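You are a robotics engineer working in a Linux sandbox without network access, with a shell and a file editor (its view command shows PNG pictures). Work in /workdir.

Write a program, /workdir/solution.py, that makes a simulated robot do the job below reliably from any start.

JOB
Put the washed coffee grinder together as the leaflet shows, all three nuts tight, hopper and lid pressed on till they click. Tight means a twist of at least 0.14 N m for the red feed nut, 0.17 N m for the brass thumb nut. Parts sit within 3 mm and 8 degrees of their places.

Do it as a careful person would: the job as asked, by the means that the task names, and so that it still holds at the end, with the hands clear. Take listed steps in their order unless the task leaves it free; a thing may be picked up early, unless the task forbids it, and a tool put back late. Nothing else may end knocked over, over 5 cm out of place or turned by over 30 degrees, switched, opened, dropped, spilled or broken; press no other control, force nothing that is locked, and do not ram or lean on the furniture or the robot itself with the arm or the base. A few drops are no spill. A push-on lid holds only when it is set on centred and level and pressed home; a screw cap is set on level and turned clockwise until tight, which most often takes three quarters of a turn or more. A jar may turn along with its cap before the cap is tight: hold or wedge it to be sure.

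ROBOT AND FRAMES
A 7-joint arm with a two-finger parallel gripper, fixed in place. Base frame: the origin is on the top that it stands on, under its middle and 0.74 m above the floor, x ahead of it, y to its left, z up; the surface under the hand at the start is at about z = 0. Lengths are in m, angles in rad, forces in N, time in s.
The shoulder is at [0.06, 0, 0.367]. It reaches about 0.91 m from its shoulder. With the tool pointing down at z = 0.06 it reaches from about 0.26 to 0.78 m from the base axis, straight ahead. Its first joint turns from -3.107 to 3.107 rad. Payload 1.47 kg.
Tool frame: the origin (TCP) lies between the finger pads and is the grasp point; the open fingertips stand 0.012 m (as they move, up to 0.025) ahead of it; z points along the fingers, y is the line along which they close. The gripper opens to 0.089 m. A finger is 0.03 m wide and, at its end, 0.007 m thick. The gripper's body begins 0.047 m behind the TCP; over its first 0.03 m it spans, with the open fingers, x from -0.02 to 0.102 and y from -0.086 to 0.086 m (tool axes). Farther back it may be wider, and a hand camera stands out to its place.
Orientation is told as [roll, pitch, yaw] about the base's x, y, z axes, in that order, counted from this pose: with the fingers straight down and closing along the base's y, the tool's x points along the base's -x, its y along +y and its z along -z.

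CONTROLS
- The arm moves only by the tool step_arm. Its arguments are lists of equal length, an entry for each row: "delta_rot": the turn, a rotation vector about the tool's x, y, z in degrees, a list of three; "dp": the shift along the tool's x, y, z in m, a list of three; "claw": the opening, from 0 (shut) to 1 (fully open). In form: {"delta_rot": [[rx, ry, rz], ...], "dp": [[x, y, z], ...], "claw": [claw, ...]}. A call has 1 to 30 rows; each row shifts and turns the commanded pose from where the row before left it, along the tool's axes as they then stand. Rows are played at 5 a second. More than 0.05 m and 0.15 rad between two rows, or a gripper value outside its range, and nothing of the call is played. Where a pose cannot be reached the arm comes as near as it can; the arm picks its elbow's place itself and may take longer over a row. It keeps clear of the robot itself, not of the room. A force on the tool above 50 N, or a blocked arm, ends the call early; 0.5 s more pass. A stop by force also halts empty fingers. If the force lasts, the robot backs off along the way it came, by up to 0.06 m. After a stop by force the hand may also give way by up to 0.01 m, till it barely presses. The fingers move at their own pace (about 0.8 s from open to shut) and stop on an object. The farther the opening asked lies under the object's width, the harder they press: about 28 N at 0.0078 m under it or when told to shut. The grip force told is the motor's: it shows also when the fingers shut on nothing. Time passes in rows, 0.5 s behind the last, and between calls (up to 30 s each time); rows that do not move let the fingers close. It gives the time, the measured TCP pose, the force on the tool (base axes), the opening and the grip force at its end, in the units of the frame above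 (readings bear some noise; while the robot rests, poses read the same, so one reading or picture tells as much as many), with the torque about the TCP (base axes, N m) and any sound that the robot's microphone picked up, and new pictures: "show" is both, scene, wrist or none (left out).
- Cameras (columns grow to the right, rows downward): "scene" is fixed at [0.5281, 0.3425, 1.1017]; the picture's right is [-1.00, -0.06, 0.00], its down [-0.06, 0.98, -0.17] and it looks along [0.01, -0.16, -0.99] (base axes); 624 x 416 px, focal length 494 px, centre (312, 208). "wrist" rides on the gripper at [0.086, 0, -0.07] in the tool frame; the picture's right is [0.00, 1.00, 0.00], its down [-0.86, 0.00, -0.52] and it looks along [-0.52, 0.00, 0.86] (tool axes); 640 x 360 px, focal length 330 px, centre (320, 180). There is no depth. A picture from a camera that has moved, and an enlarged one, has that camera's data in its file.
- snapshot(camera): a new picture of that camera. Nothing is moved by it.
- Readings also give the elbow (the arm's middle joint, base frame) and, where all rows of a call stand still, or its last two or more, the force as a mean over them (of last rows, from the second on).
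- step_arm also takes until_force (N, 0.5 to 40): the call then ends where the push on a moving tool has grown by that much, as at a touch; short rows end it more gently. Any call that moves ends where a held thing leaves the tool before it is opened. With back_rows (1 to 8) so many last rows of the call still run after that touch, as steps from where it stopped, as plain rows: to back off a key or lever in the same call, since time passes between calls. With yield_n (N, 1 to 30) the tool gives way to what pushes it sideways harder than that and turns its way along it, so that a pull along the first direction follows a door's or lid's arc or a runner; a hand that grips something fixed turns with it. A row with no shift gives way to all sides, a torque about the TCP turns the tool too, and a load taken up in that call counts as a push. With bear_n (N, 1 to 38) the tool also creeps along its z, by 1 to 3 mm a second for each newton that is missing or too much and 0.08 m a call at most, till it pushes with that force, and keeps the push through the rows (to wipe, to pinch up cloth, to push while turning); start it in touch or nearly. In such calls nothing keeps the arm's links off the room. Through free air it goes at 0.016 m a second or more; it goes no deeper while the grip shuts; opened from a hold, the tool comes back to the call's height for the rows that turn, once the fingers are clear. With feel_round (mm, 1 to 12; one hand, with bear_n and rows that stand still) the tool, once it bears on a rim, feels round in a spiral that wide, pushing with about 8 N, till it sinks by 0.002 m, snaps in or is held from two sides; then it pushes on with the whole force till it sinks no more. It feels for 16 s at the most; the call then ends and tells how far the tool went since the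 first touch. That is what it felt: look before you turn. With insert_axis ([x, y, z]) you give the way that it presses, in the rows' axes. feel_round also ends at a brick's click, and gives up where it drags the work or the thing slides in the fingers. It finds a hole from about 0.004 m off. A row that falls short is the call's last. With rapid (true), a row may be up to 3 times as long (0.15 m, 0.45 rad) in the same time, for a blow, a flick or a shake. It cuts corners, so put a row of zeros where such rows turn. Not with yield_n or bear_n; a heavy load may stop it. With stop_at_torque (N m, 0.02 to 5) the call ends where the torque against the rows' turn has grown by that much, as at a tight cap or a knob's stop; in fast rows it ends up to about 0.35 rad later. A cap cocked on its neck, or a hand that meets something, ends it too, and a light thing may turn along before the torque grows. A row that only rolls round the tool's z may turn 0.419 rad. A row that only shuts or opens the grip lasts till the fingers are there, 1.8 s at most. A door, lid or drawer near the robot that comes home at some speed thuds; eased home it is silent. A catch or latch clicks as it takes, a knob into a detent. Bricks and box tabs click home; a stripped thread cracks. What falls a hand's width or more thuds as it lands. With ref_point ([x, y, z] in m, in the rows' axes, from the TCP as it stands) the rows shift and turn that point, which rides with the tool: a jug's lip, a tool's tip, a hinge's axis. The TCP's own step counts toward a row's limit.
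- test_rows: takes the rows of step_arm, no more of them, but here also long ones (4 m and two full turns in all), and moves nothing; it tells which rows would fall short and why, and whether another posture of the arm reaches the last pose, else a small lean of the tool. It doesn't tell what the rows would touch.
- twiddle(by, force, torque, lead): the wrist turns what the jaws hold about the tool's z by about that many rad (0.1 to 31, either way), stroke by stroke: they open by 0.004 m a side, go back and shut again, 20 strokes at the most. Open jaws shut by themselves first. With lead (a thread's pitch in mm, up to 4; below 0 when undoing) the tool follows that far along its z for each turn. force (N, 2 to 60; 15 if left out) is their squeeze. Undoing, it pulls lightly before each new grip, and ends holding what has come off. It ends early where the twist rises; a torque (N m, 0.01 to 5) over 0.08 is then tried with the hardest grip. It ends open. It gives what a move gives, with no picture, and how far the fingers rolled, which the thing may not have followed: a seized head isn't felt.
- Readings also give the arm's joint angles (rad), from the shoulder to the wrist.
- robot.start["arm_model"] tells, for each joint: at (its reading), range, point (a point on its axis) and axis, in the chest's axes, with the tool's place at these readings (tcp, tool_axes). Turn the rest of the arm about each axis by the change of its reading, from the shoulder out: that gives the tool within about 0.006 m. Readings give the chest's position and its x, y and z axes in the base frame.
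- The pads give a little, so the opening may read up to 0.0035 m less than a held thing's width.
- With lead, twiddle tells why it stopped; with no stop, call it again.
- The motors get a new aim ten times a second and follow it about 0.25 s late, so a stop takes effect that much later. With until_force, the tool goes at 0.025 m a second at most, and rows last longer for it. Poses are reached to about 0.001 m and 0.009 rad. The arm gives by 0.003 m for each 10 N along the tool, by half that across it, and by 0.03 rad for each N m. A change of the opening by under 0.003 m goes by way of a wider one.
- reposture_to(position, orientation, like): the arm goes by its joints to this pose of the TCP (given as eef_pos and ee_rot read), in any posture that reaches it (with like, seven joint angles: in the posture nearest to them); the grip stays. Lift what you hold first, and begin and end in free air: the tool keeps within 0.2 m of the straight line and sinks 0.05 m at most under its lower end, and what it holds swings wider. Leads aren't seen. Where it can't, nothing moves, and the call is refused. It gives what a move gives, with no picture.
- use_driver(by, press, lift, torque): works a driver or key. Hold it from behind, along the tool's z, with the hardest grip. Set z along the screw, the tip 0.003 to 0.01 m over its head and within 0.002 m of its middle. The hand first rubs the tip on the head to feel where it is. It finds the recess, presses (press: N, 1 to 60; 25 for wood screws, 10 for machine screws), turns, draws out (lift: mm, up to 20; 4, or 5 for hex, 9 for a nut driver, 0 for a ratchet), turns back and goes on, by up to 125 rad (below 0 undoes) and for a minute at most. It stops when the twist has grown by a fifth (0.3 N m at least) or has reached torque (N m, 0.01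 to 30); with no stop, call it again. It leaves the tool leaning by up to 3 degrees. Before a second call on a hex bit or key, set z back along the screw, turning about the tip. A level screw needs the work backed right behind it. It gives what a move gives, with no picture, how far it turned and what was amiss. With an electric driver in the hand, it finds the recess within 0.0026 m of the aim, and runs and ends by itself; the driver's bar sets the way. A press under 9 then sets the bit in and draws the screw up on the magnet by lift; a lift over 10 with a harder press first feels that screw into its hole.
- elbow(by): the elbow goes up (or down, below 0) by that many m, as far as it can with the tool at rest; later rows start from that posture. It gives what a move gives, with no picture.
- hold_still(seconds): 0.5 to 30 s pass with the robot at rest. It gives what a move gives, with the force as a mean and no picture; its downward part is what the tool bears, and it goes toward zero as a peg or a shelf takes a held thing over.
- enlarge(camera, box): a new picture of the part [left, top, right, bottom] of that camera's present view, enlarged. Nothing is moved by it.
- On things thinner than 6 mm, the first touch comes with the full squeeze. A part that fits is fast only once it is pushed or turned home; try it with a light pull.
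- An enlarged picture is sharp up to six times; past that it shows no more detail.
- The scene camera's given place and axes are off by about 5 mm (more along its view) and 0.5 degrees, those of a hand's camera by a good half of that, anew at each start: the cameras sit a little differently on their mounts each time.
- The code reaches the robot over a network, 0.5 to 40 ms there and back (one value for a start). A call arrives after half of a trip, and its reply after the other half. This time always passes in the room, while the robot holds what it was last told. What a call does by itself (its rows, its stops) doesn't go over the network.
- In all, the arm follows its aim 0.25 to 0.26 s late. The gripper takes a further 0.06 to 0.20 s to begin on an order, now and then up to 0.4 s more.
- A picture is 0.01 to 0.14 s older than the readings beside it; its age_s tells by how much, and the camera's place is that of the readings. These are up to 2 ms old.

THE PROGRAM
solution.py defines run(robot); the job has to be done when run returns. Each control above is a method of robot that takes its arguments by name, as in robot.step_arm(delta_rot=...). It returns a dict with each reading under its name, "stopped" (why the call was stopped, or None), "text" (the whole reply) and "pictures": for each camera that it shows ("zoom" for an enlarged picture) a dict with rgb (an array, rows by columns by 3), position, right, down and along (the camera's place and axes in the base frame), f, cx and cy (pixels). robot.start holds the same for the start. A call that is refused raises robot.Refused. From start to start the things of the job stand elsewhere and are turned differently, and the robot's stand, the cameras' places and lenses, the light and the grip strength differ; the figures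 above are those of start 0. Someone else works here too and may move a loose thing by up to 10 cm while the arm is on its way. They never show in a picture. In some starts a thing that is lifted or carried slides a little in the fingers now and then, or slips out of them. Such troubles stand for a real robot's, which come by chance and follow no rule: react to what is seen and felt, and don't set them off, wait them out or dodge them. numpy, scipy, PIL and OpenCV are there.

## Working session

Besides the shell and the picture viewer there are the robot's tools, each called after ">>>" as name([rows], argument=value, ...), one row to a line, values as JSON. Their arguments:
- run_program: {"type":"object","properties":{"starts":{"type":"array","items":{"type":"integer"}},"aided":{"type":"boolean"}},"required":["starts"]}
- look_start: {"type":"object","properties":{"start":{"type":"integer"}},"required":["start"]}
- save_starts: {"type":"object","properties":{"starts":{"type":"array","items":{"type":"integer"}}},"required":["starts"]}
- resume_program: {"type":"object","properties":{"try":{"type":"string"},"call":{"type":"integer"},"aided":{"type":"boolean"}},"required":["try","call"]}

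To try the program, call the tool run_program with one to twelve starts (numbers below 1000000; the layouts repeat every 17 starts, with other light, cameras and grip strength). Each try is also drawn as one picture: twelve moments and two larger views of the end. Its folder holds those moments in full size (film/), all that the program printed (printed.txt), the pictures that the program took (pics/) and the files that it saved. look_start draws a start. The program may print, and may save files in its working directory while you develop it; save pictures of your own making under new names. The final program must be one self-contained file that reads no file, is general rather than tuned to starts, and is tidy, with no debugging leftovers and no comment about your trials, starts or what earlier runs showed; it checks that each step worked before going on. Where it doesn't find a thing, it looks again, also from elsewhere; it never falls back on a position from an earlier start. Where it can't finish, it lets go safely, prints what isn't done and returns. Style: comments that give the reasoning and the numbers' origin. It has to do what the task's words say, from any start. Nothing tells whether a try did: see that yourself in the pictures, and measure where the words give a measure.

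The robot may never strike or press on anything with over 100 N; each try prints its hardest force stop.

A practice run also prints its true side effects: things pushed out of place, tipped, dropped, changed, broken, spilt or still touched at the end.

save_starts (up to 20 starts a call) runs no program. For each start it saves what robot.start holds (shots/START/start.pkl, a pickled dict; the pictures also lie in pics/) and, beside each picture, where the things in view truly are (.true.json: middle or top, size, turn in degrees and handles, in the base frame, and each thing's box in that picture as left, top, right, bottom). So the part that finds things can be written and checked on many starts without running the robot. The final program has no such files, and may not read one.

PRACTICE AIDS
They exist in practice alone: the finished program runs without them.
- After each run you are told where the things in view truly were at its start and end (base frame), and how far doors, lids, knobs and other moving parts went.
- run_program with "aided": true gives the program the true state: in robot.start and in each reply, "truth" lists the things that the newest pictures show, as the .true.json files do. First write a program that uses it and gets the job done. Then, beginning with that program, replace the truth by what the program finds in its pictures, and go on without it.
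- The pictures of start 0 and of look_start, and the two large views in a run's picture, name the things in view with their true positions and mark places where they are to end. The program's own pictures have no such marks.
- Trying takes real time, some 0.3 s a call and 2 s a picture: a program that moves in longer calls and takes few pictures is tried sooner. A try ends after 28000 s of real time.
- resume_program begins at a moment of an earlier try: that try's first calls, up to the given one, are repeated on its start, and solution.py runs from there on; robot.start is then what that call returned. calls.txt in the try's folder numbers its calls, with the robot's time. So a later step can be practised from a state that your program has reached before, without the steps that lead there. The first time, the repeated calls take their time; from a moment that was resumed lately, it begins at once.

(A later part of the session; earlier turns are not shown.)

```bash
cd /workdir; cat src/a_head.py src/b_shapes.py src/c_parts.py
```

```text
"""Assembles the coffee grinder in the order of its leaflet."""
import contextlib
import itertools

import cv2
import numpy as np
from scipy.spatial.transform import Rotation

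MM = 1e-3
QUARTER, HALF, WHOLE = np.pi / 2, np.pi, 2 * np.pi
UP = np.array([0.0, 0.0, 1.0])


class Trouble(Exception):
    """A step did not work; the message says what was seen or felt."""


class Slipped(Trouble):
    """The part has left the fingers."""


# ------------------------------------------------------------------ poses

def rot(vector):
    angle = norm(vector)
    x, y, z = np.asarray(vector) / max(angle, 1e-12)
    K = np.array([[0, -z, y], [z, 0, -x], [-y, x, 0]])
    return np.eye(3) + np.sin(angle) * K + (1 - np.cos(angle)) * K @ K


def rotvec(matrix):
    return Rotation.from_matrix(matrix[:3, :3]).as_rotvec()


def pose(place=(0, 0, 0), axes=np.eye(3)):
    T = np.eye(4)
    T[:3, :3], T[:3, 3] = axes, place
    return T


def flat(x, y, yaw=0.0, z=0.0):
    """The pose of something that stands upright."""
    return pose((x, y, z), rot(UP * yaw))


def inv(T):
    return pose(-T[:3, :3].T @ T[:3, 3], T[:3, :3].T)


def apply(T, points):
    return np.asarray(points) @ T[:3, :3].T + T[:3, 3]


def shifted(T, by):
    return pose(T[:3, 3] + by, T[:3, :3])


def at_height(T, z):
    return shifted(T, UP * (z - T[2, 3]))


def yaw_of(T):
    return np.arctan2(T[1, 0], T[0, 0])


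def tilt_of(T):
    return np.arccos(np.clip(T[2, 2], -1, 1))


def stands(T):
    return tilt_of(T) < 0.1


def apart(A, B):
    """The level distance between two poses."""
    return norm(A[:2, 3] - B[:2, 3])


def close(A, B, shift, turn):
    return norm((A - B)[:3, 3]) < shift and norm(rotvec(inv(A) @ B)) < turn


def wrap(angle, period=2 * np.pi):
    return (angle + period / 2) % period - period / 2


def norm(v):
    return float(np.linalg.norm(v))



# ----------------------------------------------------------------- shapes

class Outline:
    """A polygon (mm) with a fast test for points well inside it."""
    CELL = 0.1

    def __init__(self, corners):
        self.corners = np.array(corners, float)
        self.mask = None

    def contains(self, u, v, grow):
        if self.mask is None:
            self.origin = self.corners.min(0) - 1
            cells = (self.corners - self.origin) / self.CELL
            mask = np.zeros(cells.max(0).astype(int)[::-1] + 11, np.uint8)
            cv2.fillPoly(mask, [np.round(cells).astype(np.int32)], 1)
            change = cv2.dilate if grow else cv2.erode
            self.mask = change(mask, np.ones((5, 5), np.uint8)).astype(bool)
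        h, w = self.mask.shape
        col = np.clip((u - self.origin[0]) / self.CELL + 0.5, 0, w - 1).astype(int)
        row = np.clip((v - self.origin[1]) / self.CELL + 0.5, 0, h - 1).astype(int)
        return self.mask[row, col]


def line(a, b, step):
    """Points along a straight edge, each with the edge's direction."""
    a, b = np.asarray(a, float), np.asarray(b, float)
    length = norm(b - a)
    n = int(length / step + 0.37)
    along = (np.arange(n) + 0.5) / max(n, 1)
    return np.hstack([a + np.outer(along, b - a),
                      np.tile((b - a) / max(length, 1e-9), (n, 1))])


class Lathe:
    """A profile of (radius, height) points, turned about an upright axis.
    A point with a third entry is a corner too soft to show as an edge."""

    def __init__(self, profile, x=0.0, cut=False):
        self.sharp = [p for p in profile if len(p) == 2 and p[0] > 0]
        self.profile = np.array([p[:2] for p in profile], float)
        self.outline = Outline([(r if r > 0 else -1, z) for r, z in self.profile])
        self.x, self.cut = x, cut

    def contains(self, p):
        return self.outline.contains(np.hypot(p[..., 0] - self.x, p[..., 1]),
                                     p[..., 2], self.cut)

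    def creases(self, step):
        found = []
        for r, z in self.sharp:
            n = max(20, int(2 * np.pi * r / step + 0.37))
            a = np.arange(n) * 2 * np.pi / n
            c, s = np.cos(a), np.sin(a)
            found.append(np.c_[r * c + self.x, r * s, np.full(n, z), -s, c, np.zeros(n)])
        return found

    def contours(self, eye, step):
        """Where the line of sight grazes a wall, the wall shows an edge too."""
        found = []
        away = np.hypot(eye[0] - self.x, eye[1]) + 1e-9
        bearing = np.arctan2(eye[1], eye[0] - self.x)
        for (r0, z0), (r1, z1) in zip(self.profile, self.profile[1:]):
            if z1 - z0 > 1.5 and r0 > 0 and not self.cut:
                cosine = (r0 + (r1 - r0) / (z1 - z0) * (eye[2] - z0)) / away
                if abs(cosine) < 0.98:
                    for a in bearing + np.array([1, -1]) * np.arccos(cosine):
                        c, s = np.cos(a), np.sin(a)
                        found.append(line((r0 * c + self.x, r0 * s, z0),
                                          (r1 * c + self.x, r1 * s, z1), step))
        return found


class Prism:
    """An outline drawn out from lo to hi: upward, or along x for a (y, z) one."""

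    def __init__(self, corners, lo, hi, along_x=False, cut=False):
        self.outline, self.lo, self.hi, self.cut = Outline(corners), lo, hi, cut
        self.order = [1, 2, 0] if along_x else [0, 1, 2]

    def contains(self, p):
        u, v, w = (p[..., i] for i in self.order)
        slack = 0.2 if self.cut else -0.2
        return ((w > self.lo - slack) & (w < self.hi + slack)
                & self.outline.contains(u, v, self.cut))

    def contours(self, eye, step):
        return []

    def creases(self, step):
        back, found = np.argsort(self.order), []
        corners = self.outline.corners
        for a, b in zip(corners, np.roll(corners, 1, 0)):
            for p, q in ((np.r_[a, self.lo], np.r_[b, self.lo]),
                         (np.r_[a, self.hi], np.r_[b, self.hi]),
                         (np.r_[a, self.lo], np.r_[a, self.hi])):
                found.append(line(p[back], q[back], step))
        return found


def box(x0, x1, y0, y1, z0, z1, cut=False):
    return Prism([(x0, y0), (x1, y0), (x1, y1), (x0, y1)], z0, z1, cut=cut)


class Shape:
    """Solids and cuts, given in mm; the methods speak metres."""

    def __init__(self, *solids):
        self.solids = solids
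        self.lumps = [np.vstack(s.creases(4.0) + s.contours(np.array([1e3, 0, 0]), 4.0))[:, :3] * MM
                      for s in solids if not s.cut]
        self.points = np.vstack(self.lumps)
        self.lo, self.hi = self.points.min(0), self.points.max(0)
        self.height = self.hi[2]
        self.radius = np.hypot(*self.points[:, :2].T).max()
        self.step = max(0.8, self.radius / MM / 50)
        edges = np.vstack([e for s in solids for e in s.creases(self.step)])
        # A true edge has the solid right beside it, which a cut's need not.
        around = 0.7 * np.array(list(itertools.product((-1, 1), repeat=3)))
        self.creases = edges[self.contains(edges[:, None, :3] + around).any(1)]
        self.sketches = {}
        grid = np.stack(np.meshgrid(*np.linspace(self.lo, self.hi, 30).T), -1).reshape(-1, 3)
        self.weight = grid[self.contains(grid / MM)].mean(0)  # its centre of gravity

    def contains(self, p):
        inside = np.zeros(p.shape[:-1], bool)
        for s in self.solids:
            inside = inside & ~s.contains(p) if s.cut else inside | s.contains(p)
        return inside

    def hides(self, points, eye):
        """Which of the points have the shape between them and the eye."""
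        p, ray = points / MM, eye / MM - points / MM
        ray /= np.linalg.norm(ray, axis=1, keepdims=True)
        safe = np.where(np.abs(ray) < 1e-9, 1e-9, ray)
        t0, t1 = (self.lo / MM - 1 - p) / safe, (self.hi / MM + 1 - p) / safe
        near = np.maximum(np.minimum(t0, t1).max(1), 0.4)
        far = np.maximum(t0, t1).min(1)
        hidden, meets = np.zeros(len(p), bool), far > near
        if meets.any():
            t = near[meets, None] + (far - near)[meets, None] * np.linspace(0, 1, 36) ** 1.5
            hidden[meets] = self.contains(p[meets, None] + t[..., None] * ray[meets, None]).any(1)
        return hidden

    def edges(self, eye, most=2000):
        """Points and directions of the edges that show from the eye."""
        e = np.vstack([self.creases]
                      + [e for s in self.solids for e in s.contours(eye / MM, self.step)])
        e = e[::1 + len(e) // most]
        e = e[~self.hides(e[:, :3] * MM, eye)]
        return e[:, :3] * MM, e[:, 3:]

    def sketch(self, eye):
        """Fewer edges, as seen from about that way, kept for the next search."""
        way = tuple(np.round(5 * eye / norm(eye)))
        if way not in self.sketches:
            self.sketches[way] = self.edges(np.array(way) / 8, most=280)
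        return self.sketches[way]


# ------------------------------------------------------------------ parts
# Sizes are in mm, measured in close pictures from the hand camera. Each part's
# origin is under its axis, at its foot. The base's x runs through its studs,
# and its pocket is on the -y side.

def stud(x, top):
    return Lathe([(0, 68, 0), (3.92, 68, 0), (3.92, top - 1.2, 0), (3.0, top), (0, top)], x)


def tube(radius, bore, height, outer_chamfer, inner_chamfer):
    return Lathe([(bore, 0), (radius, 0), (radius, height - outer_chamfer),
                  (radius - outer_chamfer, height), (bore + inner_chamfer, height),
                  (bore, height - inner_chamfer, 0)])


def square_hole(height):
    return box(-4.85, 4.85, -4.85, 4.85, -1, height, cut=True)


def stud_holes(radius, height):
    return [Lathe([(0, 0), (radius, 0, 0), (radius, height), (0, height)], x, cut=True)
            for x in (-60, 60)]


def vane(turn):
    corners = np.array([(-23.9, -1, 0), (23.9, -1, 0), (23.9, 1, 0), (-23.9, 1, 0)])
    return Prism((corners @ rot(UP * turn).T)[:, :2], 1, 8.6)


BASE = Shape(
    box(-79.2, 79.2, -44.35, 54.1, 0, 65.2),  # as its rounded edges appear
    Lathe([(26.5, 68, 0), (29.9, 68, 0), (29.9, 81.4, 0), (29.5, 81.8), (26.5, 81.8)]),
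    stud(-60, 136.2), stud(60, 136.2), stud(0, 122.1), box(-4.43, 4.43, -4.43, 4.43, 68, 107.3),
    box(-17.7, 17.7, -57.8, -44, 34, 55.7), box(-12.55, 12.55, -54.6, -48.5, 36, 55.7, cut=True))
CHUTE_SIDE = [(18.25, 18), (18.25, 32.2), (-1.6, 32.2), (-19.6, 14.1), (-19.6, 0), (-13.7, 0),
              (4.3, 18)]
CHUTE = Shape(
    Prism(CHUTE_SIDE, 11.1, 13.8, along_x=True), Prism(CHUTE_SIDE, -13.8, -11.1, along_x=True),
    Prism([(18.25, 18), (18.25, 20.9), (2.4, 20.9), (-19.6, 0.3), (-13.7, 0), (4.3, 18)],
          -11.1, 11.1, along_x=True),
    box(-11.9, 11.9, 11.85, 16.7, 0, 19))
SWEEPER = Shape(Lathe([(0, 0), (24.7, 0), (24.7, 2.9), (10.5, 2.9), (10.5, 20), (0, 20)]),
                vane(np.pi / 4), vane(-np.pi / 4), square_hole(20))
CONE = Shape(Lathe([(0, 0), (15.25, 0), (15.25, 7.6), (9.7, 18), (0, 18)]), square_hole(18))
RED_NUT = Shape(tube(10.76, 4.3, 19, 0.9, 0.7))
SLEEVE = Shape(tube(8.93, 4.62, 20, 0.5, 0.4))
CARRIER = Shape(
    Lathe([(19.1, 0), (29.05, 0), (29.05, 21.9), (24.36, 21.9), (24.36, 11.4), (19.1, 11.4)]),
    box(-5.2, 5.2, 23, 35, 11.4, 21.9, cut=True), box(-5.2, 5.2, -35, -23, 11.4, 21.9, cut=True),
    box(27, 71.6, -11.8, 11.8, 7.9, 17.5), box(-71.6, -27, -11.8, 11.8, 7.9, 17.5),
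    *[Lathe([(0, 17.5, 0), (8.7, 17.5, 0), (8.7, 34), (0, 34)], x) for x in (-60, 60)],
    *stud_holes(4.67, 34))
RING_BURR = Shape(Lathe([(16, 0, 0), (22.45, 0), (22.45, 21.8), (18.9, 21.8), (13.9, 6)]),
                  box(-3.5, 3.5, 21, 28.1, 2.5, 8.8), box(-3.5, 3.5, -28.1, -21, 2.5, 8.8))
PLATE = Shape(
    Lathe([(17.3, 0), (29, 0), (29, 5), (21.4, 5), (21.4, 21.8), (17.9, 21.8), (17.3, 20.8, 0)]),
    box(27, 71.9, -11.9, 11.9, 0, 5.2), box(-71.9, -27, -11.9, 11.9, 0, 5.2),
    *stud_holes(4.53, 5.2))
BRASS_NUT = Shape(Lathe([(4.17, 0, 0), (8.5, 0), (8.5, 4.9, 0), (12.4, 4.9), (12.4, 15),
                         (11.4, 16), (4.97, 16), (4.17, 15.2, 0)]))
SCALE_RING = Shape(tube(28, 22.33, 13, 0.7, 1.1))
HOPPER = Shape(Lathe([(13.6, 0), (17, 0), (17, 10, 0), (22, 10), (22, 14), (28.1, 30, 0),
                      (28.1, 68), (25.1, 68), (25.1, 30, 0), (13.6, 14)]))
LID = Shape(Lathe([(0, 0), (23, 0), (24.5, 7.2, 0), (28.96, 7.2), (28.96, 11), (7.95, 12, 0),
                   (9.3, 24.2), (7.54, 26), (0, 26)]))
# The leaflet is a board that leans back by 30 degrees over a flat foot, its
# lower edge at -y. Only its face's edges show well.
LEAFLET = Shape(Prism([(-96.5, 1), (-94, 0), (56.5, 262), (54, 264)], -210, 210, along_x=True),
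                box(-210, 210, -94, 96.5, 0, 1))
FACE = np.array([(-210, -96.5, 1), (210, -96.5, 1), (210, 54, 264), (-210, 54, 264)])
LEAFLET.creases = np.vstack([line(a, b, 5) for a, b in zip(FACE, np.roll(FACE, 1, 0))])


ANY_WAY = np.arange(24) * WHOLE / 24
ACROSS, ALONG = np.array([0, HALF]), np.array([QUARTER, -QUARTER])
ASKEW = np.add.outer(ACROSS, [-0.55, -0.3, 0, 0.3, 0.55]).ravel()  # as far as the arms allow


class Grip:
    """One way to hold a part, in mm: how wide it is there, and how high over
    its foot the fingertips end and the pads bear. ways are the hand's
    headings, from the part's x."""

    def __init__(self, width, tips, bears, ways=ANY_WAY):
        self.width, self.tips, self.bears, self.ways = width * MM, tips * MM, bears * MM, ways


class Kind:
    """What there is to know about one kind of part; lengths are given in mm.

    core: the radius of its widest round patch, seen from above
    period: the turn after which it looks the same; 0 if it is round
    hue: log(red / blue) and log(red / green), less those of the table
    grips: the first is for fitting it, any others for fetching it
    seats: its places on the base, as (x, y, z of its foot)
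    entry: how high over its seat it meets its stud, shaft or socket
    lies: the other ways in which it can come to rest (those in which its centre
        of gravity is lowest), in degrees about its x, or about its x and y"""

    def __init__(self, name, shape, core, period, hue, grips=(), seats=(), entry=0, lies=()):
        self.name, self.shape, self.period, self.grips = name, shape, period, grips
        self.hue, self.core, self.entry = np.array(hue), core * MM, entry * MM
        self.seats = [pose(np.array(seat) * MM) for seat in seats]
        self.rests = [set_on(shape, pose(axes=rot(np.radians(np.r_[turn, 0, 0][:3]))), 0)
                      for turn in (0,) + tuple(lies)]


def set_on(shape, T, level):
    """The pose, raised or lowered till the shape touches that level."""
    return shifted(T, UP * (level - apply(T, shape.points)[:, 2].min()))


REVERSIBLE = (RED_NUT, SLEEVE, SCALE_RING)  # alike at both ends
THREADED, CLICKING = (RED_NUT, BRASS_NUT), (HOPPER, LID)
GRINDER = Kind("grinder base", BASE, 62, WHOLE, (0.3, 0.16))
STEPS = [  # in the leaflet's order
    Kind("grounds chute", CHUTE, 17, WHOLE, (0.23, 0.12),
         [Grip(27.6, 20, 27, ALONG), Grip(37, 2, 16, ACROSS)], [(0, -66, 38)], 18,
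         [135, -85, 180, (0, 90), (0, -90)]),
    Kind("grounds sweeper", SWEEPER, 25, QUARTER, (0.45, 0.2),
         [Grip(21, 10, 18), Grip(49.4, 1.5, 2)], [(0, 0, 70)], 52, [130, 180]),
    Kind("cone burr", CONE, 15, QUARTER, (0.05, 0.03),
         [Grip(30.5, 1.5, 6.5)], [(0, 0, 90)], 32, [118, 180, 90]),
    Kind("red feed nut", RED_NUT, 11, 0, (0.93, 0.7),
         [Grip(21.5, 4, 13)], [(0, 0, 108)], 14, [90]),
    Kind("spacer sleeve", SLEEVE, 9, 0, (0.21, 0.11),
         [Grip(17.9, 5, 14)], [(-60, 0, 70), (60, 0, 70)], 66, [90]),
    Kind("burr carrier", CARRIER, 29, HALF, (0.3, 0.13),
         [Grip(57.5, 6, 15, ASKEW)], [(0, 0, 82)], 46, [149, 180, 90]),
    Kind("ring burr", RING_BURR, 23, HALF, (0.1, 0.06),
         [Grip(45, 12, 19)], [(0, 0, 94)], 34, [180, (0, 90)]),
    Kind("throat plate", PLATE, 29, HALF, (0.3, 0.15),
         [Grip(42.8, 7, 16), Grip(58, 1.5, 3, ASKEW)], [(0, 0, 116)], 20, [180, 114]),
    Kind("brass thumb nut", BRASS_NUT, 12.4, 0, (1.2, 0.33),
         [Grip(24.8, 4, 12)], [(-60, 0, 121.5), (60, 0, 121.5)], 15, [180, 90, 51]),
    Kind("orange scale ring", SCALE_RING, 28, 0, (0.8, 0.38),
         [Grip(56, 2, 9)], [(0, 0, 121.5)], 17, [90]),
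    Kind("bean hopper", HOPPER, 28, 0, (0.45, 0.21),
         [Grip(56.2, 40, 54)], [(0, 0, 128.5)], 10, [73, 90, 180]),
    Kind("grinder lid", LID, 29, 0, (0.32, 0.16),
         [Grip(18.6, 13.5, 23), Grip(57.9, 3, 9)], [(0, 0, 189.5)], 7, [145, 180])]
```

```bash
cd /workdir; cat src/d_arm.py
```

```text
# -------------------------------------------------------------------- arm

SHOULDER = np.array([0.06, 0.0, 0.367])
HAND_DOWN = np.diag([1.0, -1.0, -1.0])  # fingers down, camera towards +x
ZERO_TURN = np.diag([-1.0, 1.0, -1.0])  # tool axes at roll = pitch = yaw = 0
FULL_WIDTH = 0.089
MAX_TWIST = 2.3  # the last joint ends at 3.1 rad, and the elbow's swing takes up to 0.7
# Past a quarter turn of the third joint, the upper arm tips over backwards as
# the hand goes out, and the elbow cannot come up again.
MAX_SWING = 0.85
ROW_SHIFT, ROW_TURN = 0.045, 0.14  # just under what a row allows


def hand(place, heading, lean=0.0):
    """A tool pose: the camera's side faces the heading, and with a lean
    above 0 the fingers point towards that side."""
    return pose(place, rot(UP * heading) @ HAND_DOWN @ rot([0, lean, 0]))


def stance(T):
    """A tool pose as the arm sees it: bearing, radius, height, the twist of
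    the wrist, and the lean about the tool's x and y."""
    x, y, z = T[:3, 3]
    bearing = np.arctan2(y, x - SHOULDER[0])
    down = T[:3, :3].T @ -UP
    axis = np.cross(down, UP)
    lean = axis * np.arctan2(norm(axis), down[2]) / max(norm(axis), 1e-12)
    heading = yaw_of(T[:3, :3] @ rot(lean).T)
    return np.array([bearing, np.hypot(x - SHOULDER[0], y), z,
                     wrap(heading - bearing), lean[0], lean[1]])


def from_stance(s):
    bearing, radius, z, twist = s[:4]
    place = (SHOULDER[0] + radius * np.cos(bearing), radius * np.sin(bearing), z)
    return hand(place, bearing + twist) @ pose(axes=rot([s[4], s[5], 0]))


def arc(A, B):
    """Rows from A to B round the shoulder, never winding the wrist past its stop."""
    a, b = stance(A), stance(B)
    d = b - a
    shift = norm([d[0] * max(a[1], b[1]), d[1], d[2]])
    turn = abs(d[0] + d[3]) + norm(d[4:])
    n = int(np.ceil(max(shift / ROW_SHIFT, turn / ROW_TURN, abs(d[3]) / 0.25, 1e-6)))
    return [from_stance(a + d * k / n) for k in range(1, n + 1)]


def straight(A, B, step=ROW_SHIFT):
    shift, turn = B[:3, 3] - A[:3, 3], rotvec(inv(A) @ B)
    n = int(np.ceil(max(norm(shift) / step, norm(turn) / ROW_TURN, 1e-6)))
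    return [pose(A[:3, 3] + shift * k / n, A[:3, :3] @ rot(turn * k / n))
            for k in range(1, n + 1)]


def tip_reach(width):
    """How far the fingertips stand ahead of the TCP. They swing on 55 mm
    links, from 12 mm when open to 25 mm when nearly shut."""
    out = 0.0355 - (FULL_WIDTH - width) / 2
    return np.sqrt(0.055 ** 2 - out ** 2) - 0.030


class Chain:
    """The arm's joints, and its links as balls."""
    # For the links after joints 2 to 6: x, y, z and radius in mm, in the base
    # frame with all joints at zero, from the arm's outline in scene pictures.
    LINKS = [[(60, 65, 470, 48), (60, 0, 550, 48)],
             [(112, 25, 660, 48), (60, 0, 600, 46)],
             [(112, -70, 660, 52), (50, -65, 690, 48), (40, -62, 735, 46), (35, 0, 810, 44)],
             [(35, 0, 850, 42), (35, -55, 910, 35), (35, -62, 1002, 36)],
             [(35, 15, 1002, 54), (-41, 0, 990, 45), (-41, 0, 1060, 42)]]

    def __init__(self, start):
        model = start["arm_model"]
        chest = pose(start["chest position"], np.array(start["chest axes"]).T)
        self.at, self.range = np.array(model["at"]), np.array(model["range"])
        self.points = apply(chest, model["point"])
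        self.axes = np.array([chest[:3, :3] @ a / norm(a) for a in model["axis"]])
        self.tool = chest @ pose(model["tcp"], np.array(model["tool_axes"]).T)
        self.links = [np.c_[apply(inv(T), link[:, :3]), link[:, 3]] for T, link in zip(
            self.frames(np.zeros(7))[1:], (np.array(link) * MM for link in self.LINKS))]

    def frames(self, q):
        """How each link has moved since the model was given."""
        frames = [np.eye(4)]
        for point, axis, angle in zip(self.points, self.axes, q - self.at):
            R = rot(axis * angle)
            frames.append(frames[-1] @ pose(point - R @ point, R))
        return np.array(frames[1:])

    def balls(self, q):
        return np.vstack([np.c_[apply(T, link[:, :3]), link[:, 3]]
                          for T, link in zip(self.frames(q)[1:], self.links)])

    def solve(self, goal, q, swings):
        """Joint angles for the pose, by the smallest steps from q, or None. The
        joints' ends are spared, and the elbow is never quite straight."""
        low, high = self.range[:, 0] + 0.05, self.range[:, 1] - 0.05
        low[3] = 0.55
        for _ in range(25):
            frames = self.frames(q)
            T, turns = frames[-1] @ self.tool, frames[:, :3, :3]
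            # 0.3 m of lever weighs a turn against a shift.
            error = np.r_[goal[:3, 3] - T[:3, 3], 0.3 * rotvec(goal @ inv(T))]
            if norm(error) < 0.5 * MM:
                return q
            axes = (turns @ self.axes[..., None])[..., 0]
            points = (turns @ self.points[..., None])[..., 0] + frames[:, :3, 3]
            J = np.vstack([np.cross(axes, T[:3, 3] - points).T, 0.3 * axes.T])
            J[:, 2] *= swings
            step = np.linalg.solve(J.T @ J + 1e-4 * np.eye(7), J.T @ error)
            q = np.clip(q + step * min(1, 0.4 / np.abs(step).max()), low, high)
        return None

    def posture(self, goal, swing=0.0):
        """Elbow-up joint angles for the pose, with the third joint at swing."""
        bearing, _, _, twist = stance(goal)[:4]
        return self.solve(goal, np.array([bearing - swing, 0.3, swing, 1.8, 0, 1, -twist]), False)

    def follow(self, path, q, swings):
        """The joint angles along the poses, as far as they can be followed. With the
        third joint free to swing, they are within 0.03 rad of those that the robot takes."""
        postures = []
        for T in path:
            if q is None or (q := self.solve(T, q, swings)) is None or abs(q[2]) > MAX_SWING:
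                break
            postures.append(q)
        return postures


class Arm:
    """The robot's controls, in poses of the base frame."""

    def __init__(self, robot):
        self.robot, self.chain, self.heard = robot, Chain(robot.start), ""
        self.note(robot.start)
        self.aim, self.opening = self.tool, FULL_WIDTH

    def note(self, reply):
        turn = Rotation.from_euler("xyz", reply["ee_rot"]).as_matrix()
        self.tool = pose(reply["eef_pos"], turn @ ZERO_TURN)
        self.width, self.joints = reply["width"], np.array(reply["joint angles"])
        self.force = np.array(reply.get("mean force", reply["force"]))
        self.torque = np.array(reply["wrist_torque"])
        self.stopped = reply.get("stopped") or ""
        self.heard += reply.get("heard", "")
        self.reply = reply

    def call(self, control, **arguments):
        try:
            self.note(getattr(self.robot, control)(**arguments))
        except self.robot.Refused as refusal:
            raise Trouble("the robot refused: %s" % refusal) from None
        if "left the tool" in self.stopped:
            self.aim = self.tool
            raise Slipped("it has slipped out of the fingers")

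    def special(self, control, **arguments):
        """A control that moves the arm by itself, and leaves its aim where it ends."""
        self.call(control, **arguments)
        self.aim = self.tool

    def catches(self):
        """How many catches hold: they snap as they take, and pop as they let go."""
        return self.heard.count("snap") - self.heard.count("pop")

    def rest(self):
        self.call("hold_still", seconds=0.5)

    def can_play(self, path):
        """Asks the robot, which alone knows where it would be in its own way."""
        every = 1 + len(path) // 30
        try:
            return "would fall short" not in self.robot.test_rows(
                **self.rows(path[::-every][::-1]))
        except self.robot.Refused:
            return False

    def rows(self, path):
        steps = [inv(A) @ B for A, B in zip([self.aim] + path, path)]
        return dict(delta_rot=[np.degrees(rotvec(S)).tolist() for S in steps],
                    dp=[S[:3, 3].tolist() for S in steps],
                    claw=[self.opening / FULL_WIDTH] * len(steps))

    def play(self, path, **options):
        """Plays the poses as rows. Tells whether the tool got to the last one."""
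        for k in range(0, len(path), 30):
            part = path[k:k + 30]
            self.call("step_arm", **self.rows(part), show="none", **options)
            # The aim stays as commanded, unless the call was cut short. Pressing,
            # the tool stays behind it by up to 1 mm for each newton.
            if self.stopped or not close(part[-1], self.tool, (6 + norm(self.force)) * MM, 0.04):
                self.aim = self.tool
                return False
            self.aim = part[-1]
        return True

    def move(self, goal, step=ROW_SHIFT, **options):
        return self.play(straight(self.aim, goal, step), **options)

    def lower(self, z, force=5.0, step=2 * MM):
        """Straight down to that height or to a touch; tells whether it touched."""
        goal = at_height(self.aim, z)
        touched = not self.move(goal, step, until_force=force)
        if touched and apart(goal, self.tool) < 3 * MM:
            self.aim = at_height(goal, self.tool[2, 3])  # a touch leaves the aim on its line
        return touched

    def settle(self, goal):
        """The joints stick by up to 1 mm, so aim past the goal by what is missing."""
        for _ in range(4):
            shift, turn = (goal - self.tool)[:3, 3], rotvec(goal @ inv(self.tool))
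            if norm(shift[:2]) < 0.35 * MM and abs(shift[2]) < MM and norm(turn) < 0.006:
                break
            self.move(pose(self.aim[:3, 3] + 0.7 * shift, rot(0.7 * turn) @ self.aim[:3, :3]))

    def reposture(self, goal, joints):
        angles = Rotation.from_matrix(goal[:3, :3] @ ZERO_TURN).as_euler("xyz")
        self.special("reposture_to", position=goal[:3, 3].tolist(), orientation=angles.tolist(),
                     like=joints.tolist())

    def swing_elbow(self, swing):
        """Turns the third joint to that angle with the hand in its place. The
        joints move straight there, so steps of 0.35 rad keep it within 6 mm."""
        here, now = self.aim, self.joints[2]
        for angle in np.linspace(now, swing, int(abs(swing - now) / 0.35) + 2)[1:]:
            joints = self.chain.posture(here, angle)
            if joints is not None:
                self.reposture(here, joints)

    def unwind(self, joint):
        """Rolls the hand till the last joint is back at that angle."""
        by = joint - self.joints[6]
        rows = int(abs(by) / 0.4) + 1
        self.play([self.aim @ flat(0, 0, by * k / rows) for k in range(1, rows + 1)])

    def grip(self, opening):
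        self.opening = float(np.clip(opening, 0, FULL_WIDTH))
        self.play([self.aim] * 4)
```

```bash
cd /workdir; cat src/e_sight.py src/f_room.py src/h_eyes.py
```

```text
# --------------------------------------------------------------- pictures

class Picture:
    """Pixels, and the pose of the camera (x right, y down, z along) that took them."""

    def __init__(self, rgb, camera, f, centre):
        self.rgb, self.camera, self.f, self.centre = rgb, camera, f, np.array(centre)
        self.size = np.array(rgb.shape[1::-1])
        self.in_front = []  # (shape, pose) of the fingers, where they are in view
        self.hidden = np.zeros(rgb.shape[:2], np.uint8)  # where the robot itself shows
        # The root evens out the grain between dark and bright parts.
        self.smooth = cv2.GaussianBlur(16 * np.sqrt(rgb.astype(np.float32) + 4), (0, 0), 0.7)

    @classmethod
    def of(cls, shot):
        u, _, vt = np.linalg.svd(np.array([shot["right"], shot["down"], shot["along"]]).T)
        return cls(shot["rgb"], pose(shot["position"], u @ vt), shot["f"],
                   (shot["cx"] - 0.5, shot["cy"] - 0.5))

    @property
    def eye(self):
        return self.camera[:3, 3]

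    def pixels(self, points):
        p = apply(inv(self.camera), points)
        return self.centre + self.f * p[..., :2] / np.maximum(p[..., 2:], 1e-3)

    def rays(self, uv):
        """Lines of sight, in the camera's axes."""
        uv = (np.asarray(uv) - self.centre) / self.f
        return np.concatenate([uv, np.ones_like(uv[..., :1])], -1)

    def on_level(self, uv, z=0.0):
        rays = self.rays(uv) @ self.camera[:3, :3].T
        return self.eye + rays * (z - self.eye[2]) / np.minimum(rays[..., 2:], -1e-3)

    def shows(self, uv, border=3):
        return ((uv > border) & (uv < self.size - 1 - border)).all(-1)

    def silhouette(self, shape, T, corner=(0, 0), size=None):
        """A mask of the shape, for the whole picture or a window of it."""
        mask = np.zeros((self.size if size is None else size)[::-1], np.uint8)
        for lump in shape.lumps:
            corners = np.round(self.pixels(apply(T, lump)) - corner).astype(np.int32)
            cv2.fillConvexPoly(mask, cv2.convexHull(corners), 1)
        return mask

    def nearest_edges(self, uv, across, reach):
        """For each pixel, how far across the best colour step lies, and its strength."""
        t = np.arange(-reach - 1, reach + 1.01, 0.5)
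        profile = 0
        for aside in (-1.5, 0, 1.5):
            xy = (uv + aside * across[:, ::-1] * [1, -1])[:, None] + t[:, None] * across[:, None]
            profile += cv2.remap(self.smooth, xy.astype(np.float32), None, cv2.INTER_LINEAR,
                                 borderMode=cv2.BORDER_REPLICATE) / 3
        step, t = np.linalg.norm(profile[:, 2:] - profile[:, :-2], axis=2), t[2:-2]
        before, here, after = step[:, :-2], step[:, 1:-1], step[:, 2:]
        # Among clear steps the nearer one wins.
        worth = np.minimum(here, 30) * np.exp(-(t / reach) ** 2) * (here >= before) * (here > after)
        pick = np.arange(len(uv)), worth.argmax(1)
        a, b, c = before[pick], here[pick], after[pick]
        offset = t[pick[1]] + 0.25 * (a - c) / np.minimum(a - 2 * b + c, -1e-6)
        found = worth[pick] > 0
        return np.where(found, offset, 0), np.where(found, b, 0)

    def trace(self, T, edges):
        """For edges of a thing at T: the places, pixels and pixel directions
        of those in view."""
        points = apply(T, edges[0])
        uv = self.pixels(points)
        tangent = self.pixels(points + 0.1 * MM * edges[1] @ T[:3, :3].T) - uv
        length = np.linalg.norm(tangent, axis=1)
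        keep = self.shows(uv)
        keep &= length > 0.1 * length[keep].max(initial=0)  # not those seen end on
        return points[keep], uv[keep], tangent[keep] / length[keep, None]


def unblocked_edges(shape, T, eye, blockers):
    points, along = shape.edges(apply(inv(T), eye))
    keep = np.ones(len(points), bool)
    for other, place in blockers:
        keep &= ~other.hides(apply(inv(place) @ T, points), apply(inv(place), eye))
    return points[keep], along[keep]


def nudge(p):
    return pose(p[:3], rot(p[3:]))


def fit(shape, T, pictures, give, frame=None, blockers=(), reach=1.5 * MM, camera_give=None):
    """Moves the shape till its edges lie on those in the pictures.

    give is how far T may be off: three shifts and three turns, in the axes of
    frame. With camera_give the cameras are corrected too, all alike. Returns
    the pose, the share of its edges that were found, and the cameras' nudge."""
    frame = pose(T[:3, 3]) if frame is None else frame
    give = np.maximum(np.r_[give, np.zeros(6) if camera_give is None else camera_give], 1e-7)
    p, place = np.zeros(12), T
    models = [unblocked_edges(shape, T, picture.eye, [*blockers, *picture.in_front])
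              for picture in pictures]
    for span in reach * np.array([1, 0.7, 0.5, 0.3, 0.3]):
        rows, seen = [], 0
        for picture, edges in zip(pictures, models):
            # Nudging the camera is the same as nudging the scene the other way.
            camera = picture.camera
            back = camera @ inv(nudge(p[6:])) @ inv(camera)
            points, uv, tangent = picture.trace(back @ place, edges)
            if len(points) < 12:
                continue
            pixel = norm(points.mean(0) - picture.eye) / picture.f
            across = tangent[:, ::-1] * [1, -1]
            offset, strength = picture.nearest_edges(uv, across, max(span / pixel, 1.5))
            # Each edge found fixes a plane through the eye that the point must lie in.
            target = uv + offset[:, None] * across
            normal = np.cross(picture.rays(target), picture.rays(target + tangent))
            normal /= np.linalg.norm(normal, axis=1, keepdims=True)
            local = apply(inv(camera), points)
            in_frame = apply(inv(frame), points)
            normal_f = normal @ (inv(frame) @ camera)[:3, :3].T
            J = np.hstack([normal_f, np.cross(in_frame, normal_f),
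                           -normal, -np.cross(local, normal)])
            # Neighbouring points err alike: a picture counts as some 30 points,
            # each good to 0.08 mm or a quarter of a pixel.
            weight = np.clip(strength / 20, 0, 1) * (strength > 4) * 30 / len(points)
            rows.append(np.c_[J, (normal * local).sum(1), weight / max(0.08 * MM, pixel / 4) ** 2,
                              np.full(len(J), max(span / 3, 0.15 * MM, pixel / 2))])
            seen += len(points)
        if not rows:
            return T, 0.0, np.eye(4)
        rows = np.vstack(rows)
        J, (miss, weight, scale), step = rows[:, :12] * give, rows[:, 12:].T, np.zeros(12)
        for _ in range(6):
            w = weight / (1 + ((miss + J @ step) / scale) ** 2) ** 2
            step = -np.linalg.solve(J.T @ (J * w[:, None]) + np.eye(12),
                                    J.T @ (w * miss) + p / give)
        p += step * give
        place = frame @ nudge(p[:6]) @ inv(frame) @ T
    found = (weight > 0) & (np.abs(miss + J @ step) < 2 * scale)
    return place, found.sum() / seen, nudge(p[6:])


# ------------------------------------------------------------------- room

class Block:
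    """Room that something takes up: a box at T from lo to hi, or the cylinder
    within it, less its bore. A slope cuts it down to a wedge that rises along its y."""

    def __init__(self, T, lo, hi, cylinder=False, bore=0.0, slope=None):
        lo, hi = np.array(lo), np.array(hi)
        self.frame = T @ pose((lo + hi) / 2)
        self.half, self.bore, self.slope = (hi - lo) / 2, bore, slope
        self.corner = self.half[:2].min() if cylinder else 0.0
        self.top = self.frame[2, 3] + np.abs(T[2, :3]) @ self.half

    def distance(self, points):
        p = apply(inv(self.frame), points)
        q = np.abs(p) - self.half
        x, y = q[..., 0] + self.corner, q[..., 1] + self.corner
        side = np.hypot(np.maximum(x, 0), np.maximum(y, 0)) - self.corner
        if self.bore:
            side = np.maximum(side, self.bore - np.hypot(p[..., 0], p[..., 1]))
        distance = np.hypot(np.maximum(side, 0), np.maximum(q[..., 2], 0))
        if self.slope:
            rise = (p[..., 2] - self.slope * p[..., 1]) / np.hypot(1, self.slope)
            return np.maximum(distance, rise)
        return distance


def blocks_of(shape, T):
    if shape is LEAFLET:
        # 10 mm are added all round, for a place that is known from afar only.
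        return [Block(T, (-0.22, -0.11, 0), (0.22, 0.048, 0.275), slope=275 / 158),
                Block(T, (-0.22, 0.048, 0), (0.22, 0.1, 0.275))]
    solids = [s for s in shape.solids if not s.cut]
    blocks = [Block(T, lump.min(0), lump.max(0), True, solid.profile[:, 0].min() * MM)
              if isinstance(solid, Lathe) else Block(T, lump.min(0), lump.max(0))
              for solid, lump in zip(solids, shape.lumps)]
    if shape is BASE:
        blocks.append(Block(T, (-0.08, -0.045, 0), (0.08, 0.055, 0.07)))
    return blocks


# The robot's own stand, as the scene camera shows it: the plate, the round
# foot under it and the arm's column on it.
STAND = [Block(np.eye(4), (-0.13, -0.127, 0.065), (0.144, 0.222, 0.102)),
         Block(np.eye(4), (-0.12, -0.12, 0), (0.12, 0.12, 0.07), cylinder=True),
         Block(np.eye(4), (0.005, -0.055, 0.1), (0.115, 0.055, 0.42), cylinder=True)]

TABLE = Block(np.eye(4), (-2, -2, -1), (2, 2, 0))
# Any loose part may have been moved unseen, so the hand travels over the tallest.
CLUTTER = Block(np.eye(4), (-2, -2, 0), (2, 2, HOPPER.height))

# One finger as it hides things from the hand camera, 1 mm larger all round:
# its pad's face at y = 0, its tip at z = 0.
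FINGER = Shape(box(-17, 17, -1, 8.5, -70, 1), box(-10, 10, 0, 14, -70, -6),
               box(-17, 17, 0, 36, -90, -32))


def fingers(tool, width):
    return [(FINGER, tool @ flat(0, 0, turn) @ pose((0, width / 2, tip_reach(width))))
            for turn in (0, HALF)]


def hand_balls(width):
    """The hand as balls (x, y, z, radius) in the tool frame, from side views of it."""
    # A finger, by (x, y out from its pad, z from its tip, radius) in mm. Its
    # outer link swings from 33 mm out to 46 mm as the hand shuts.
    finger = [(x, y, z, 0) for x in range(-15, 16, 5) for y in (0, 7) for z in (0, -6, -13, -22)]
    finger += [(x, 7, z, 7) for x in (-9, 0, 9) for z in (-15, -24, -34)]
    shut = 1 - width / FULL_WIDTH
    link = np.linspace((10, -44), (33 + 13 * shut, -79 + 13 * shut), 5)
    finger += [(x, y, z, 10) for x in (-7, 7) for y, z in link]
    finger = np.array(finger) * MM + [0, width / 2, tip_reach(width), 0]
    body = [(x, y, -62, 15) for x in (-6, 13) for y in range(-36, 37, 18)]
    body += [(3, y, z, r) for y in (-24, 0, 24) for z, r in ((-85, 28), (-110, 31))]
    body += [(0, y, -135, 38) for y in (-12, 12)] + [(0, 0, -168, 54), (0, 0, -215, 55)]
    casing = [(-45, y, z, 13) for y in (-14, 0, 14) for z in (-90, -106)]  # on the hand's back
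    camera = [(x, y, z, 14) for x, z in ((84, -73), (98, -78), (88, -86))
              for y in (-5, 5)] + [(68, 0, -95, 12), (50, 0, -106, 14)]
    return np.vstack([finger, finger * [1, -1, 1, 1], np.array(body + casing + camera) * MM])


def clearance(poses, balls, blocks):
    """The least gap between the balls, carried through the poses, and the blocks."""
    poses = np.array(poses)
    points = balls[:, :3] @ poses[:, :3, :3].transpose(0, 2, 1) + poses[:, None, :3, 3]
    gap = 0.05  # more than this is of no interest
    for block in blocks:
        near = block.distance(poses[:, :3, 3]) < 0.2 + 0.15 * (block.half[2] > 0.1)
        if near.any():
            gap = min(gap, (block.distance(points[near]) - balls[:, 3]).min())
    return gap

# ---------------------------------------------------------------- cameras

class Eyes:
    """Takes pictures. The hand camera's place is taken from the tool's pose and
    a mount that gets corrected, since the one told is some mm off."""

    def __init__(self, robot, arm):
        self.robot, self.arm = robot, arm
        self.wide = Picture.of(robot.start["pictures"]["wrist"])
        self.told = self.mount = inv(arm.tool) @ self.wide.camera
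        self.scene_error = np.zeros(3)

    def hand_view(self, points=None):
        """A picture from the hand, enlarged to the points if any are given."""
        self.arm.rest()
        if points is None:
            shot = self.robot.snapshot(camera="wrist")["pictures"]["wrist"]
        else:
            self.wide.camera, size = self.arm.tool @ self.mount, self.wide.size
            uv = self.wide.pixels(points)
            half = size * np.clip(((np.ptp(uv, axis=0) + 30) / size).max(), 0.2, 0.98) / 2
            middle = np.clip((uv.min(0) + uv.max(0)) / 2, half, size - half)
            frame = np.r_[middle - half, middle + half].tolist()
            shot = self.robot.enlarge(camera="wrist", box=frame)["pictures"]["zoom"]
        picture = Picture.of(shot)
        # The camera's axes are told more finely than the tool's angles.
        picture.tool = pose(self.arm.tool[:3, 3], (picture.camera @ inv(self.told))[:3, :3])
        picture.camera = picture.tool @ self.mount
        picture.in_front = fingers(picture.tool, self.arm.width)
        for shape, T in picture.in_front:
            picture.hidden |= picture.silhouette(shape, T)
        return picture

    def scene_view(self):
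        """The scene picture, pieced together from enlarged ninths of it."""
        whole = Picture.of(self.robot.snapshot(camera="scene")["pictures"]["scene"])
        width, height = whole.size
        rgb = cv2.resize(whole.rgb, (3 * width, 3 * height), interpolation=cv2.INTER_CUBIC)
        _, table = table_colour(np.log(blur(rgb, 2) + 10))
        for i, j in itertools.product(range(3), repeat=2):
            window = np.s_[j * height:(j + 1) * height, i * width:(i + 1) * width]
            if table[window].mean() > 0.04:
                frame = (np.array([i, j, i + 1, j + 1]) / 3 * [width, height, width, height])
                shot = self.robot.enlarge(camera="scene", box=frame.tolist())["pictures"]["zoom"]
                tile = cv2.resize(shot["rgb"], (width, height))
                # Each ninth has an exposure of its own.
                gain = np.median(((rgb[window] + 1.0) / (tile + 1.0))[table[window]], axis=0)
                rgb[window] = np.clip(tile * gain, 0, 255)
        picture = Picture(rgb, shifted(whole.camera, -self.scene_error), 3 * whole.f,
                          3 * whole.centre + 1)
        self.mask_arm(picture)
        return picture

    def mask_arm(self, picture):
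        """The white arm could pass for the leaflet, and the fingers for a part."""
        arm, own = self.arm, hand_balls(self.arm.width)
        links = arm.chain.balls(arm.joints)
        between = np.linspace(links[:-1], links[1:], 5).reshape(-1, 4)
        balls = np.vstack([between, np.c_[apply(arm.tool, own[:, :3]), own[:, 3]]])
        depths = apply(inv(picture.camera), balls[:, :3])[:, 2]
        for (u, v), radius, depth in zip(picture.pixels(balls[:, :3]), balls[:, 3], depths):
            if depth > 0.1:
                size = picture.f * (radius + 6 * MM) / depth
                cv2.circle(picture.hidden, (int(u), int(v)), int(size), 1, -1)
```

```bash
cd /workdir; cat src/g_scan.py
```

```text
# ---------------------------------------------------------------- finding

def blur(image, sigma):
    return cv2.GaussianBlur(image.astype(np.float32), (0, 0), sigma)


def disc(radius):
    return cv2.getStructuringElement(cv2.MORPH_ELLIPSE, (2 * radius + 1,) * 2)


def table_colour(tint):
    """The table is the big blue thing: its log colour, and the pixels like it."""
    blue, bright = tint[..., 2] - tint[..., 0], tint.mean(-1)
    bluish = (blue > 0.17) & (bright > np.log(55))
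    if bluish.mean() < 0.02:
        raise Trouble("no table in the picture")
    colour = np.median(tint[bluish], axis=0)
    like = (np.abs(blue - colour[2] + colour[0]) < 0.22) & (np.abs(bright - colour.mean()) < 0.55)
    return colour, like & (blue > 0.1)


class TopView(Picture):
    """A picture redrawn as if its camera looked straight down, with a
    millimetre of the table to each pixel, and what is bare table in it."""
    WAYS = 8  # edge directions told apart
    MARGIN = 40  # the farthest that a search slides, in pixels

    def __init__(self, source):
        _, like = table_colour(np.log(blur(source.rgb, 1) + 10))
        like = cv2.morphologyEx(like.astype(np.uint8), cv2.MORPH_OPEN, disc(3))
        ground = source.on_level(np.argwhere(like)[::7, ::-1])[:, :2]
        lo = np.maximum(ground.min(0) - 0.04, [-0.4, -1.0])
        hi = np.minimum(ground.max(0) + 0.04, [1.05, 1.0])
        if (hi - lo).min() < 0.05:
            raise Trouble("no table in the picture")
        x, y = np.meshgrid(np.arange(lo[0], hi[0], MM), np.arange(hi[1], lo[1], -MM))
        uv = source.pixels(np.dstack([x, y, 0 * x])).astype(np.float32)
        rgb = cv2.remap(source.rgb, uv, None, cv2.INTER_LINEAR, borderMode=cv2.BORDER_REPLICATE)
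        eye = source.eye
        super().__init__(rgb, pose(eye, HAND_DOWN), eye[2] / MM,
                         ((eye[0] - lo[0]) / MM, (hi[1] - eye[1]) / MM))
        self.source = source
        self.valid = source.shows(uv, 1) & (cv2.remap(source.hidden, uv, None, 0) == 0)
        self.find_edges()
        self.find_table()

    def find_edges(self):
        dx, dy = (cv2.Sobel(self.smooth, cv2.CV_32F, *d) / 8 for d in ((1, 0), (0, 1)))
        xx, yy, xy = (dx * dx).sum(2), (dy * dy).sum(2), (dx * dy).sum(2)
        self.slope = np.sqrt(xx + yy)
        across = np.arctan2(2 * xy, xx - yy) / 2
        ridge = self.slope >= 0.97 * blur(self.slope, 1.2)
        strength = np.clip((self.slope - 1.5) / 4, 0, 1) * ridge * self.valid
        self.edge_maps = np.stack([
            (100 * blur(strength * (np.abs(wrap(across - k * np.pi / self.WAYS, np.pi)) < 0.4),
                        0.6)).astype(np.uint8) for k in range(self.WAYS)])
        self.edge_maps = np.pad(self.edge_maps, [(0,), (self.MARGIN,), (self.MARGIN,)])

    def find_table(self):
        tint = np.log(blur(self.rgb, 0.8) + 10)
        _, like = table_colour(np.where(self.valid[..., None], tint, 0))
        like &= self.valid & (self.slope < 4)
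        # The light varies over the table, so compare with the table close by.
        small = cv2.resize(np.dstack([tint * like[..., None], like]), None, fx=0.125, fy=0.125,
                           interpolation=cv2.INTER_AREA)
        small = blur(small, 3) + 0.01 * blur(small, 15) + 1e-6 * small.mean((0, 1))
        self.tint = tint - cv2.resize(small[..., :3] / small[..., 3:], tuple(self.size))
        bright = self.tint.mean(2)
        hue = np.linalg.norm(self.tint - bright[..., None], axis=2)
        bare = like & (hue < 0.1) & (bright > -0.35) & (bright < 0.25)
        self.bare = cv2.morphologyEx(bare.astype(np.uint8), cv2.MORPH_OPEN, disc(2)) > 0
        # The table is the hull of its large bare patches.
        _, label, stats, _ = cv2.connectedComponentsWithStats(self.bare.astype(np.uint8))
        area = np.r_[0, stats[1:, cv2.CC_STAT_AREA]]
        self.table = np.zeros(bare.shape, np.uint8)
        if area.max() > 0:
            hull = cv2.convexHull(cv2.findNonZero((area > area.max() / 8)[label].astype(np.uint8)))
            cv2.fillConvexPoly(self.table, hull, 1)
        self.table = (self.table > 0) & self.valid
        # Rings show the table through their middle; 50 mm across at the most.
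        self.covered = self.table & (area < 2200)[label]

    def spots(self):
        """Middles and radii of the round patches that cover the table and
        have some bare table round them, largest first."""
        depth = cv2.distanceTransform(self.covered.astype(np.uint8), cv2.DIST_L2, 5)
        peaks = np.argwhere((depth >= cv2.dilate(depth, disc(4))) & (depth > 5) & (depth < 95))
        circle = np.c_[np.cos(np.arange(0, WHOLE, 0.1)), np.sin(np.arange(0, WHOLE, 0.1))]
        found = []
        for v, u in sorted(peaks.tolist(), key=lambda p: -depth[p[0], p[1]]):
            ring = np.clip((u, v) + (1.3 * depth[v, u] + 10) * circle, 0, self.size - 1).astype(int)
            if (self.bare[ring[:, 1], ring[:, 0]].mean() > 0.15
                    and all(np.hypot(u - a, v - b) > 0.8 * r for a, b, r in found)):
                found.append((u, v, depth[v, u]))
        return found

    def slide(self, shape, T, reach):
        """The best shift of up to reach pixels for the shape's edges, and its worth."""
        points, uv, tangent = self.trace(T, shape.sketch(apply(inv(T), self.eye)))
        if len(uv) < 12:
            return 0.0, T
        way = np.round(np.arctan2(tangent[:, 0], -tangent[:, 1]) * self.WAYS / np.pi).astype(int)
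        windows = np.lib.stride_tricks.sliding_window_view(
            self.edge_maps, (2 * reach + 1,) * 2, axis=(1, 2))
        u, v = (np.round(uv).astype(int) + self.MARGIN - reach).T
        worth = windows[way % self.WAYS, v, u].sum(0, dtype=np.uint16) / len(uv)
        row, col = np.unravel_index(worth.argmax(), worth.shape)
        lifted = 1 - points[:, 2].mean() / self.eye[2]  # what is nearer the eye moves faster
        return worth.max() / 100, shifted(T, np.array([col - reach, reach - row, 0]) * MM * lifted)

    def outline(self, shape, T):
        """A window of the picture and the shape's silhouette in it."""
        uv = self.pixels(apply(T, shape.points))
        lo = np.clip(uv.min(0) - 11, 0, self.size - 1).astype(int)
        hi = np.clip(uv.max(0) + 11, lo + 1, self.size).astype(int)
        return np.s_[lo[1]:hi[1], lo[0]:hi[0]], self.silhouette(shape, T, lo, hi - lo)

    def judge(self, shape, T, hue):
        """From 0 to 1: how well the silhouette is covered, how bare a band
        round it is, and how near the hue inside is to the given one."""
        window, mask = self.outline(shape, T)
        band = cv2.dilate(mask, disc(9)) > cv2.dilate(mask, disc(4))
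        inside = (mask > 0) & ~self.bare[window]
        if not inside.any() or not band.any():
            return 0.0
        table = self.table[window]
        covered = (self.covered[window] | ~table)[mask > 0].mean()
        bare = (self.bare[window] + 0.6 * ~table)[band].mean()
        red, green, blue = np.median(self.tint[window][inside], axis=0)
        off = np.abs(np.array([red - blue, red - green]) - hue) / (0.3 * hue + [0.15, 0.07])
        # Glare bleaches metal, so a wrong hue counts for a third at the most.
        return covered ** 2 * min(bare / 0.7, 1) ** 0.5 * (1 - np.clip(off.max() - 1, 0, 1) / 3)

    def try_kind(self, kind, rest, u, v):
        """How well the kind, resting that way, explains the spot, and in which pose."""
        shape = kind.shape
        weight = apply(rest, shape.weight)
        middle = self.on_level((u, v), weight[2])
        period = kind.period if abs(rest[2, 2]) > 0.99 else WHOLE
        yaws = np.arange(0, period + 1e-6, np.clip(3 * MM / shape.radius, 0.05, 0.2))
        reach = int(4 + 0.55 * min(kind.core / MM, 45))
        rest = shifted(rest, -weight * [1, 1, 0])
        worth, T = max((self.slide(shape, flat(*middle[:2], yaw) @ rest, reach) for yaw in yaws),
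                       key=lambda tried: tried[0])
        if worth < 0.25:
            return 0.0, T
        give = [3 * MM, 3 * MM, 0, 0, 0, 0.1 * (period > 0)]
        T, share, _ = fit(shape, T, [self.source], give, reach=2 * MM)
        # A thing cut off by the picture's border is no sure find.
        whole = self.source.shows(self.source.pixels(apply(T, shape.points))).mean()
        return share * min(worth / 0.45, 1) * whole * self.judge(shape, T, kind.hue), T

    def claim(self, taken, shape, T):
        """Marks the silhouette as taken, unless it largely is already."""
        window, mask = self.outline(shape, T)
        if not mask.any() or taken[window][mask > 0].mean() > 0.35:
            return False
        taken[window] |= mask > 0
        return True

    def find(self, kinds, known=(), within=None, fallen=False):
        """The things of these kinds, as (score, kind, pose), best first. What
        the known (shape, pose) pairs explain is passed over, and with within =
        (pose, distance) so is all that lies farther from there. Unless they
        may have fallen, the things are taken to stand upright."""
        taken, found = np.zeros(self.bare.shape, bool), []
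        for shape, T in known:
            window, mask = self.outline(shape, T)
            taken[window] |= mask > 0
        sure = taken.copy()
        for u, v, radius in self.spots():
            if sure[v, u] or within and apart(pose(self.on_level((u, v))), within[0]) > within[1]:
                continue
            for kind in kinds:
                least, most = (0.2 if fallen else 0.5) * kind.core, 1.4 * kind.core + 7 * MM
                if not least < radius * MM < most:
                    continue
                for rest in kind.rests if fallen else kind.rests[:1]:
                    score, T = self.try_kind(kind, rest, u, v)
                    if score > 0.42:
                        found.append((score, kind, T))
                    if score > 0.72:
                        self.claim(sure, kind.shape, T)
        found.sort(key=lambda one: -one[0])
        return [one for one in found if self.claim(taken, one[1].shape, one[2])]

    def find_leaflet(self):
        """A score from 0 to 1 and the leaflet's pose. It is a large pale patch,
        and any long straight side of such a patch may be its lower edge."""
        red, _, blue = np.moveaxis(self.tint, 2, 0)
        pale = self.covered & (self.tint.mean(2) > -0.3) & (blue < red - 0.1)
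        pale = cv2.morphologyEx(pale.astype(np.uint8), cv2.MORPH_CLOSE, disc(3))
        contours, _ = cv2.findContours(pale, cv2.RETR_EXTERNAL, cv2.CHAIN_APPROX_SIMPLE)
        best, give = (0.0, None), [0.01, 0.01, 0, 0, 0, 0.03]
        for hull in (cv2.convexHull(c) for c in contours if cv2.contourArea(c) > 15000):
            patch = (cv2.fillConvexPoly(np.zeros_like(pale), hull, 1) > 0) & self.table
            corners = self.on_level(cv2.approxPolyDP(hull, 4, True)[:, 0].astype(float))
            for a, b in zip(corners, np.roll(corners, 1, 0)):
                heading = np.arctan2(*(b - a)[1::-1])
                for end, turn, side in [(a, 0, 1), (b, 0, -1), (a, HALF, -1), (b, HALF, 1)]:
                    T = flat(*end[:2], heading + turn) @ flat(side * 0.21, 0.0965)
                    if norm(b - a) > 0.08 and self.overlap(T, patch) > 0.6:
                        T, share, _ = fit(LEAFLET, T, [self], give, reach=6 * MM)
                        best = max(best, (share ** 0.5 * self.overlap(T, patch) ** 3, T),
                                   key=lambda one: one[0])
        return best

    def overlap(self, T, patch):
        """How nearly a leaflet at T makes that patch. Its lower edge must be well
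        in view, with the table before it."""
        before = self.pixels(apply(T, np.linspace((-0.2, -0.115, 0), (0.2, -0.115, 0), 40)))
        u, v = before[self.shows(before)].astype(int).T
        face = (self.silhouette(LEAFLET, T) > 0) & self.table
        return (face & patch).sum() / (face | patch).sum() * (self.bare[v, u].sum() > 12)
```

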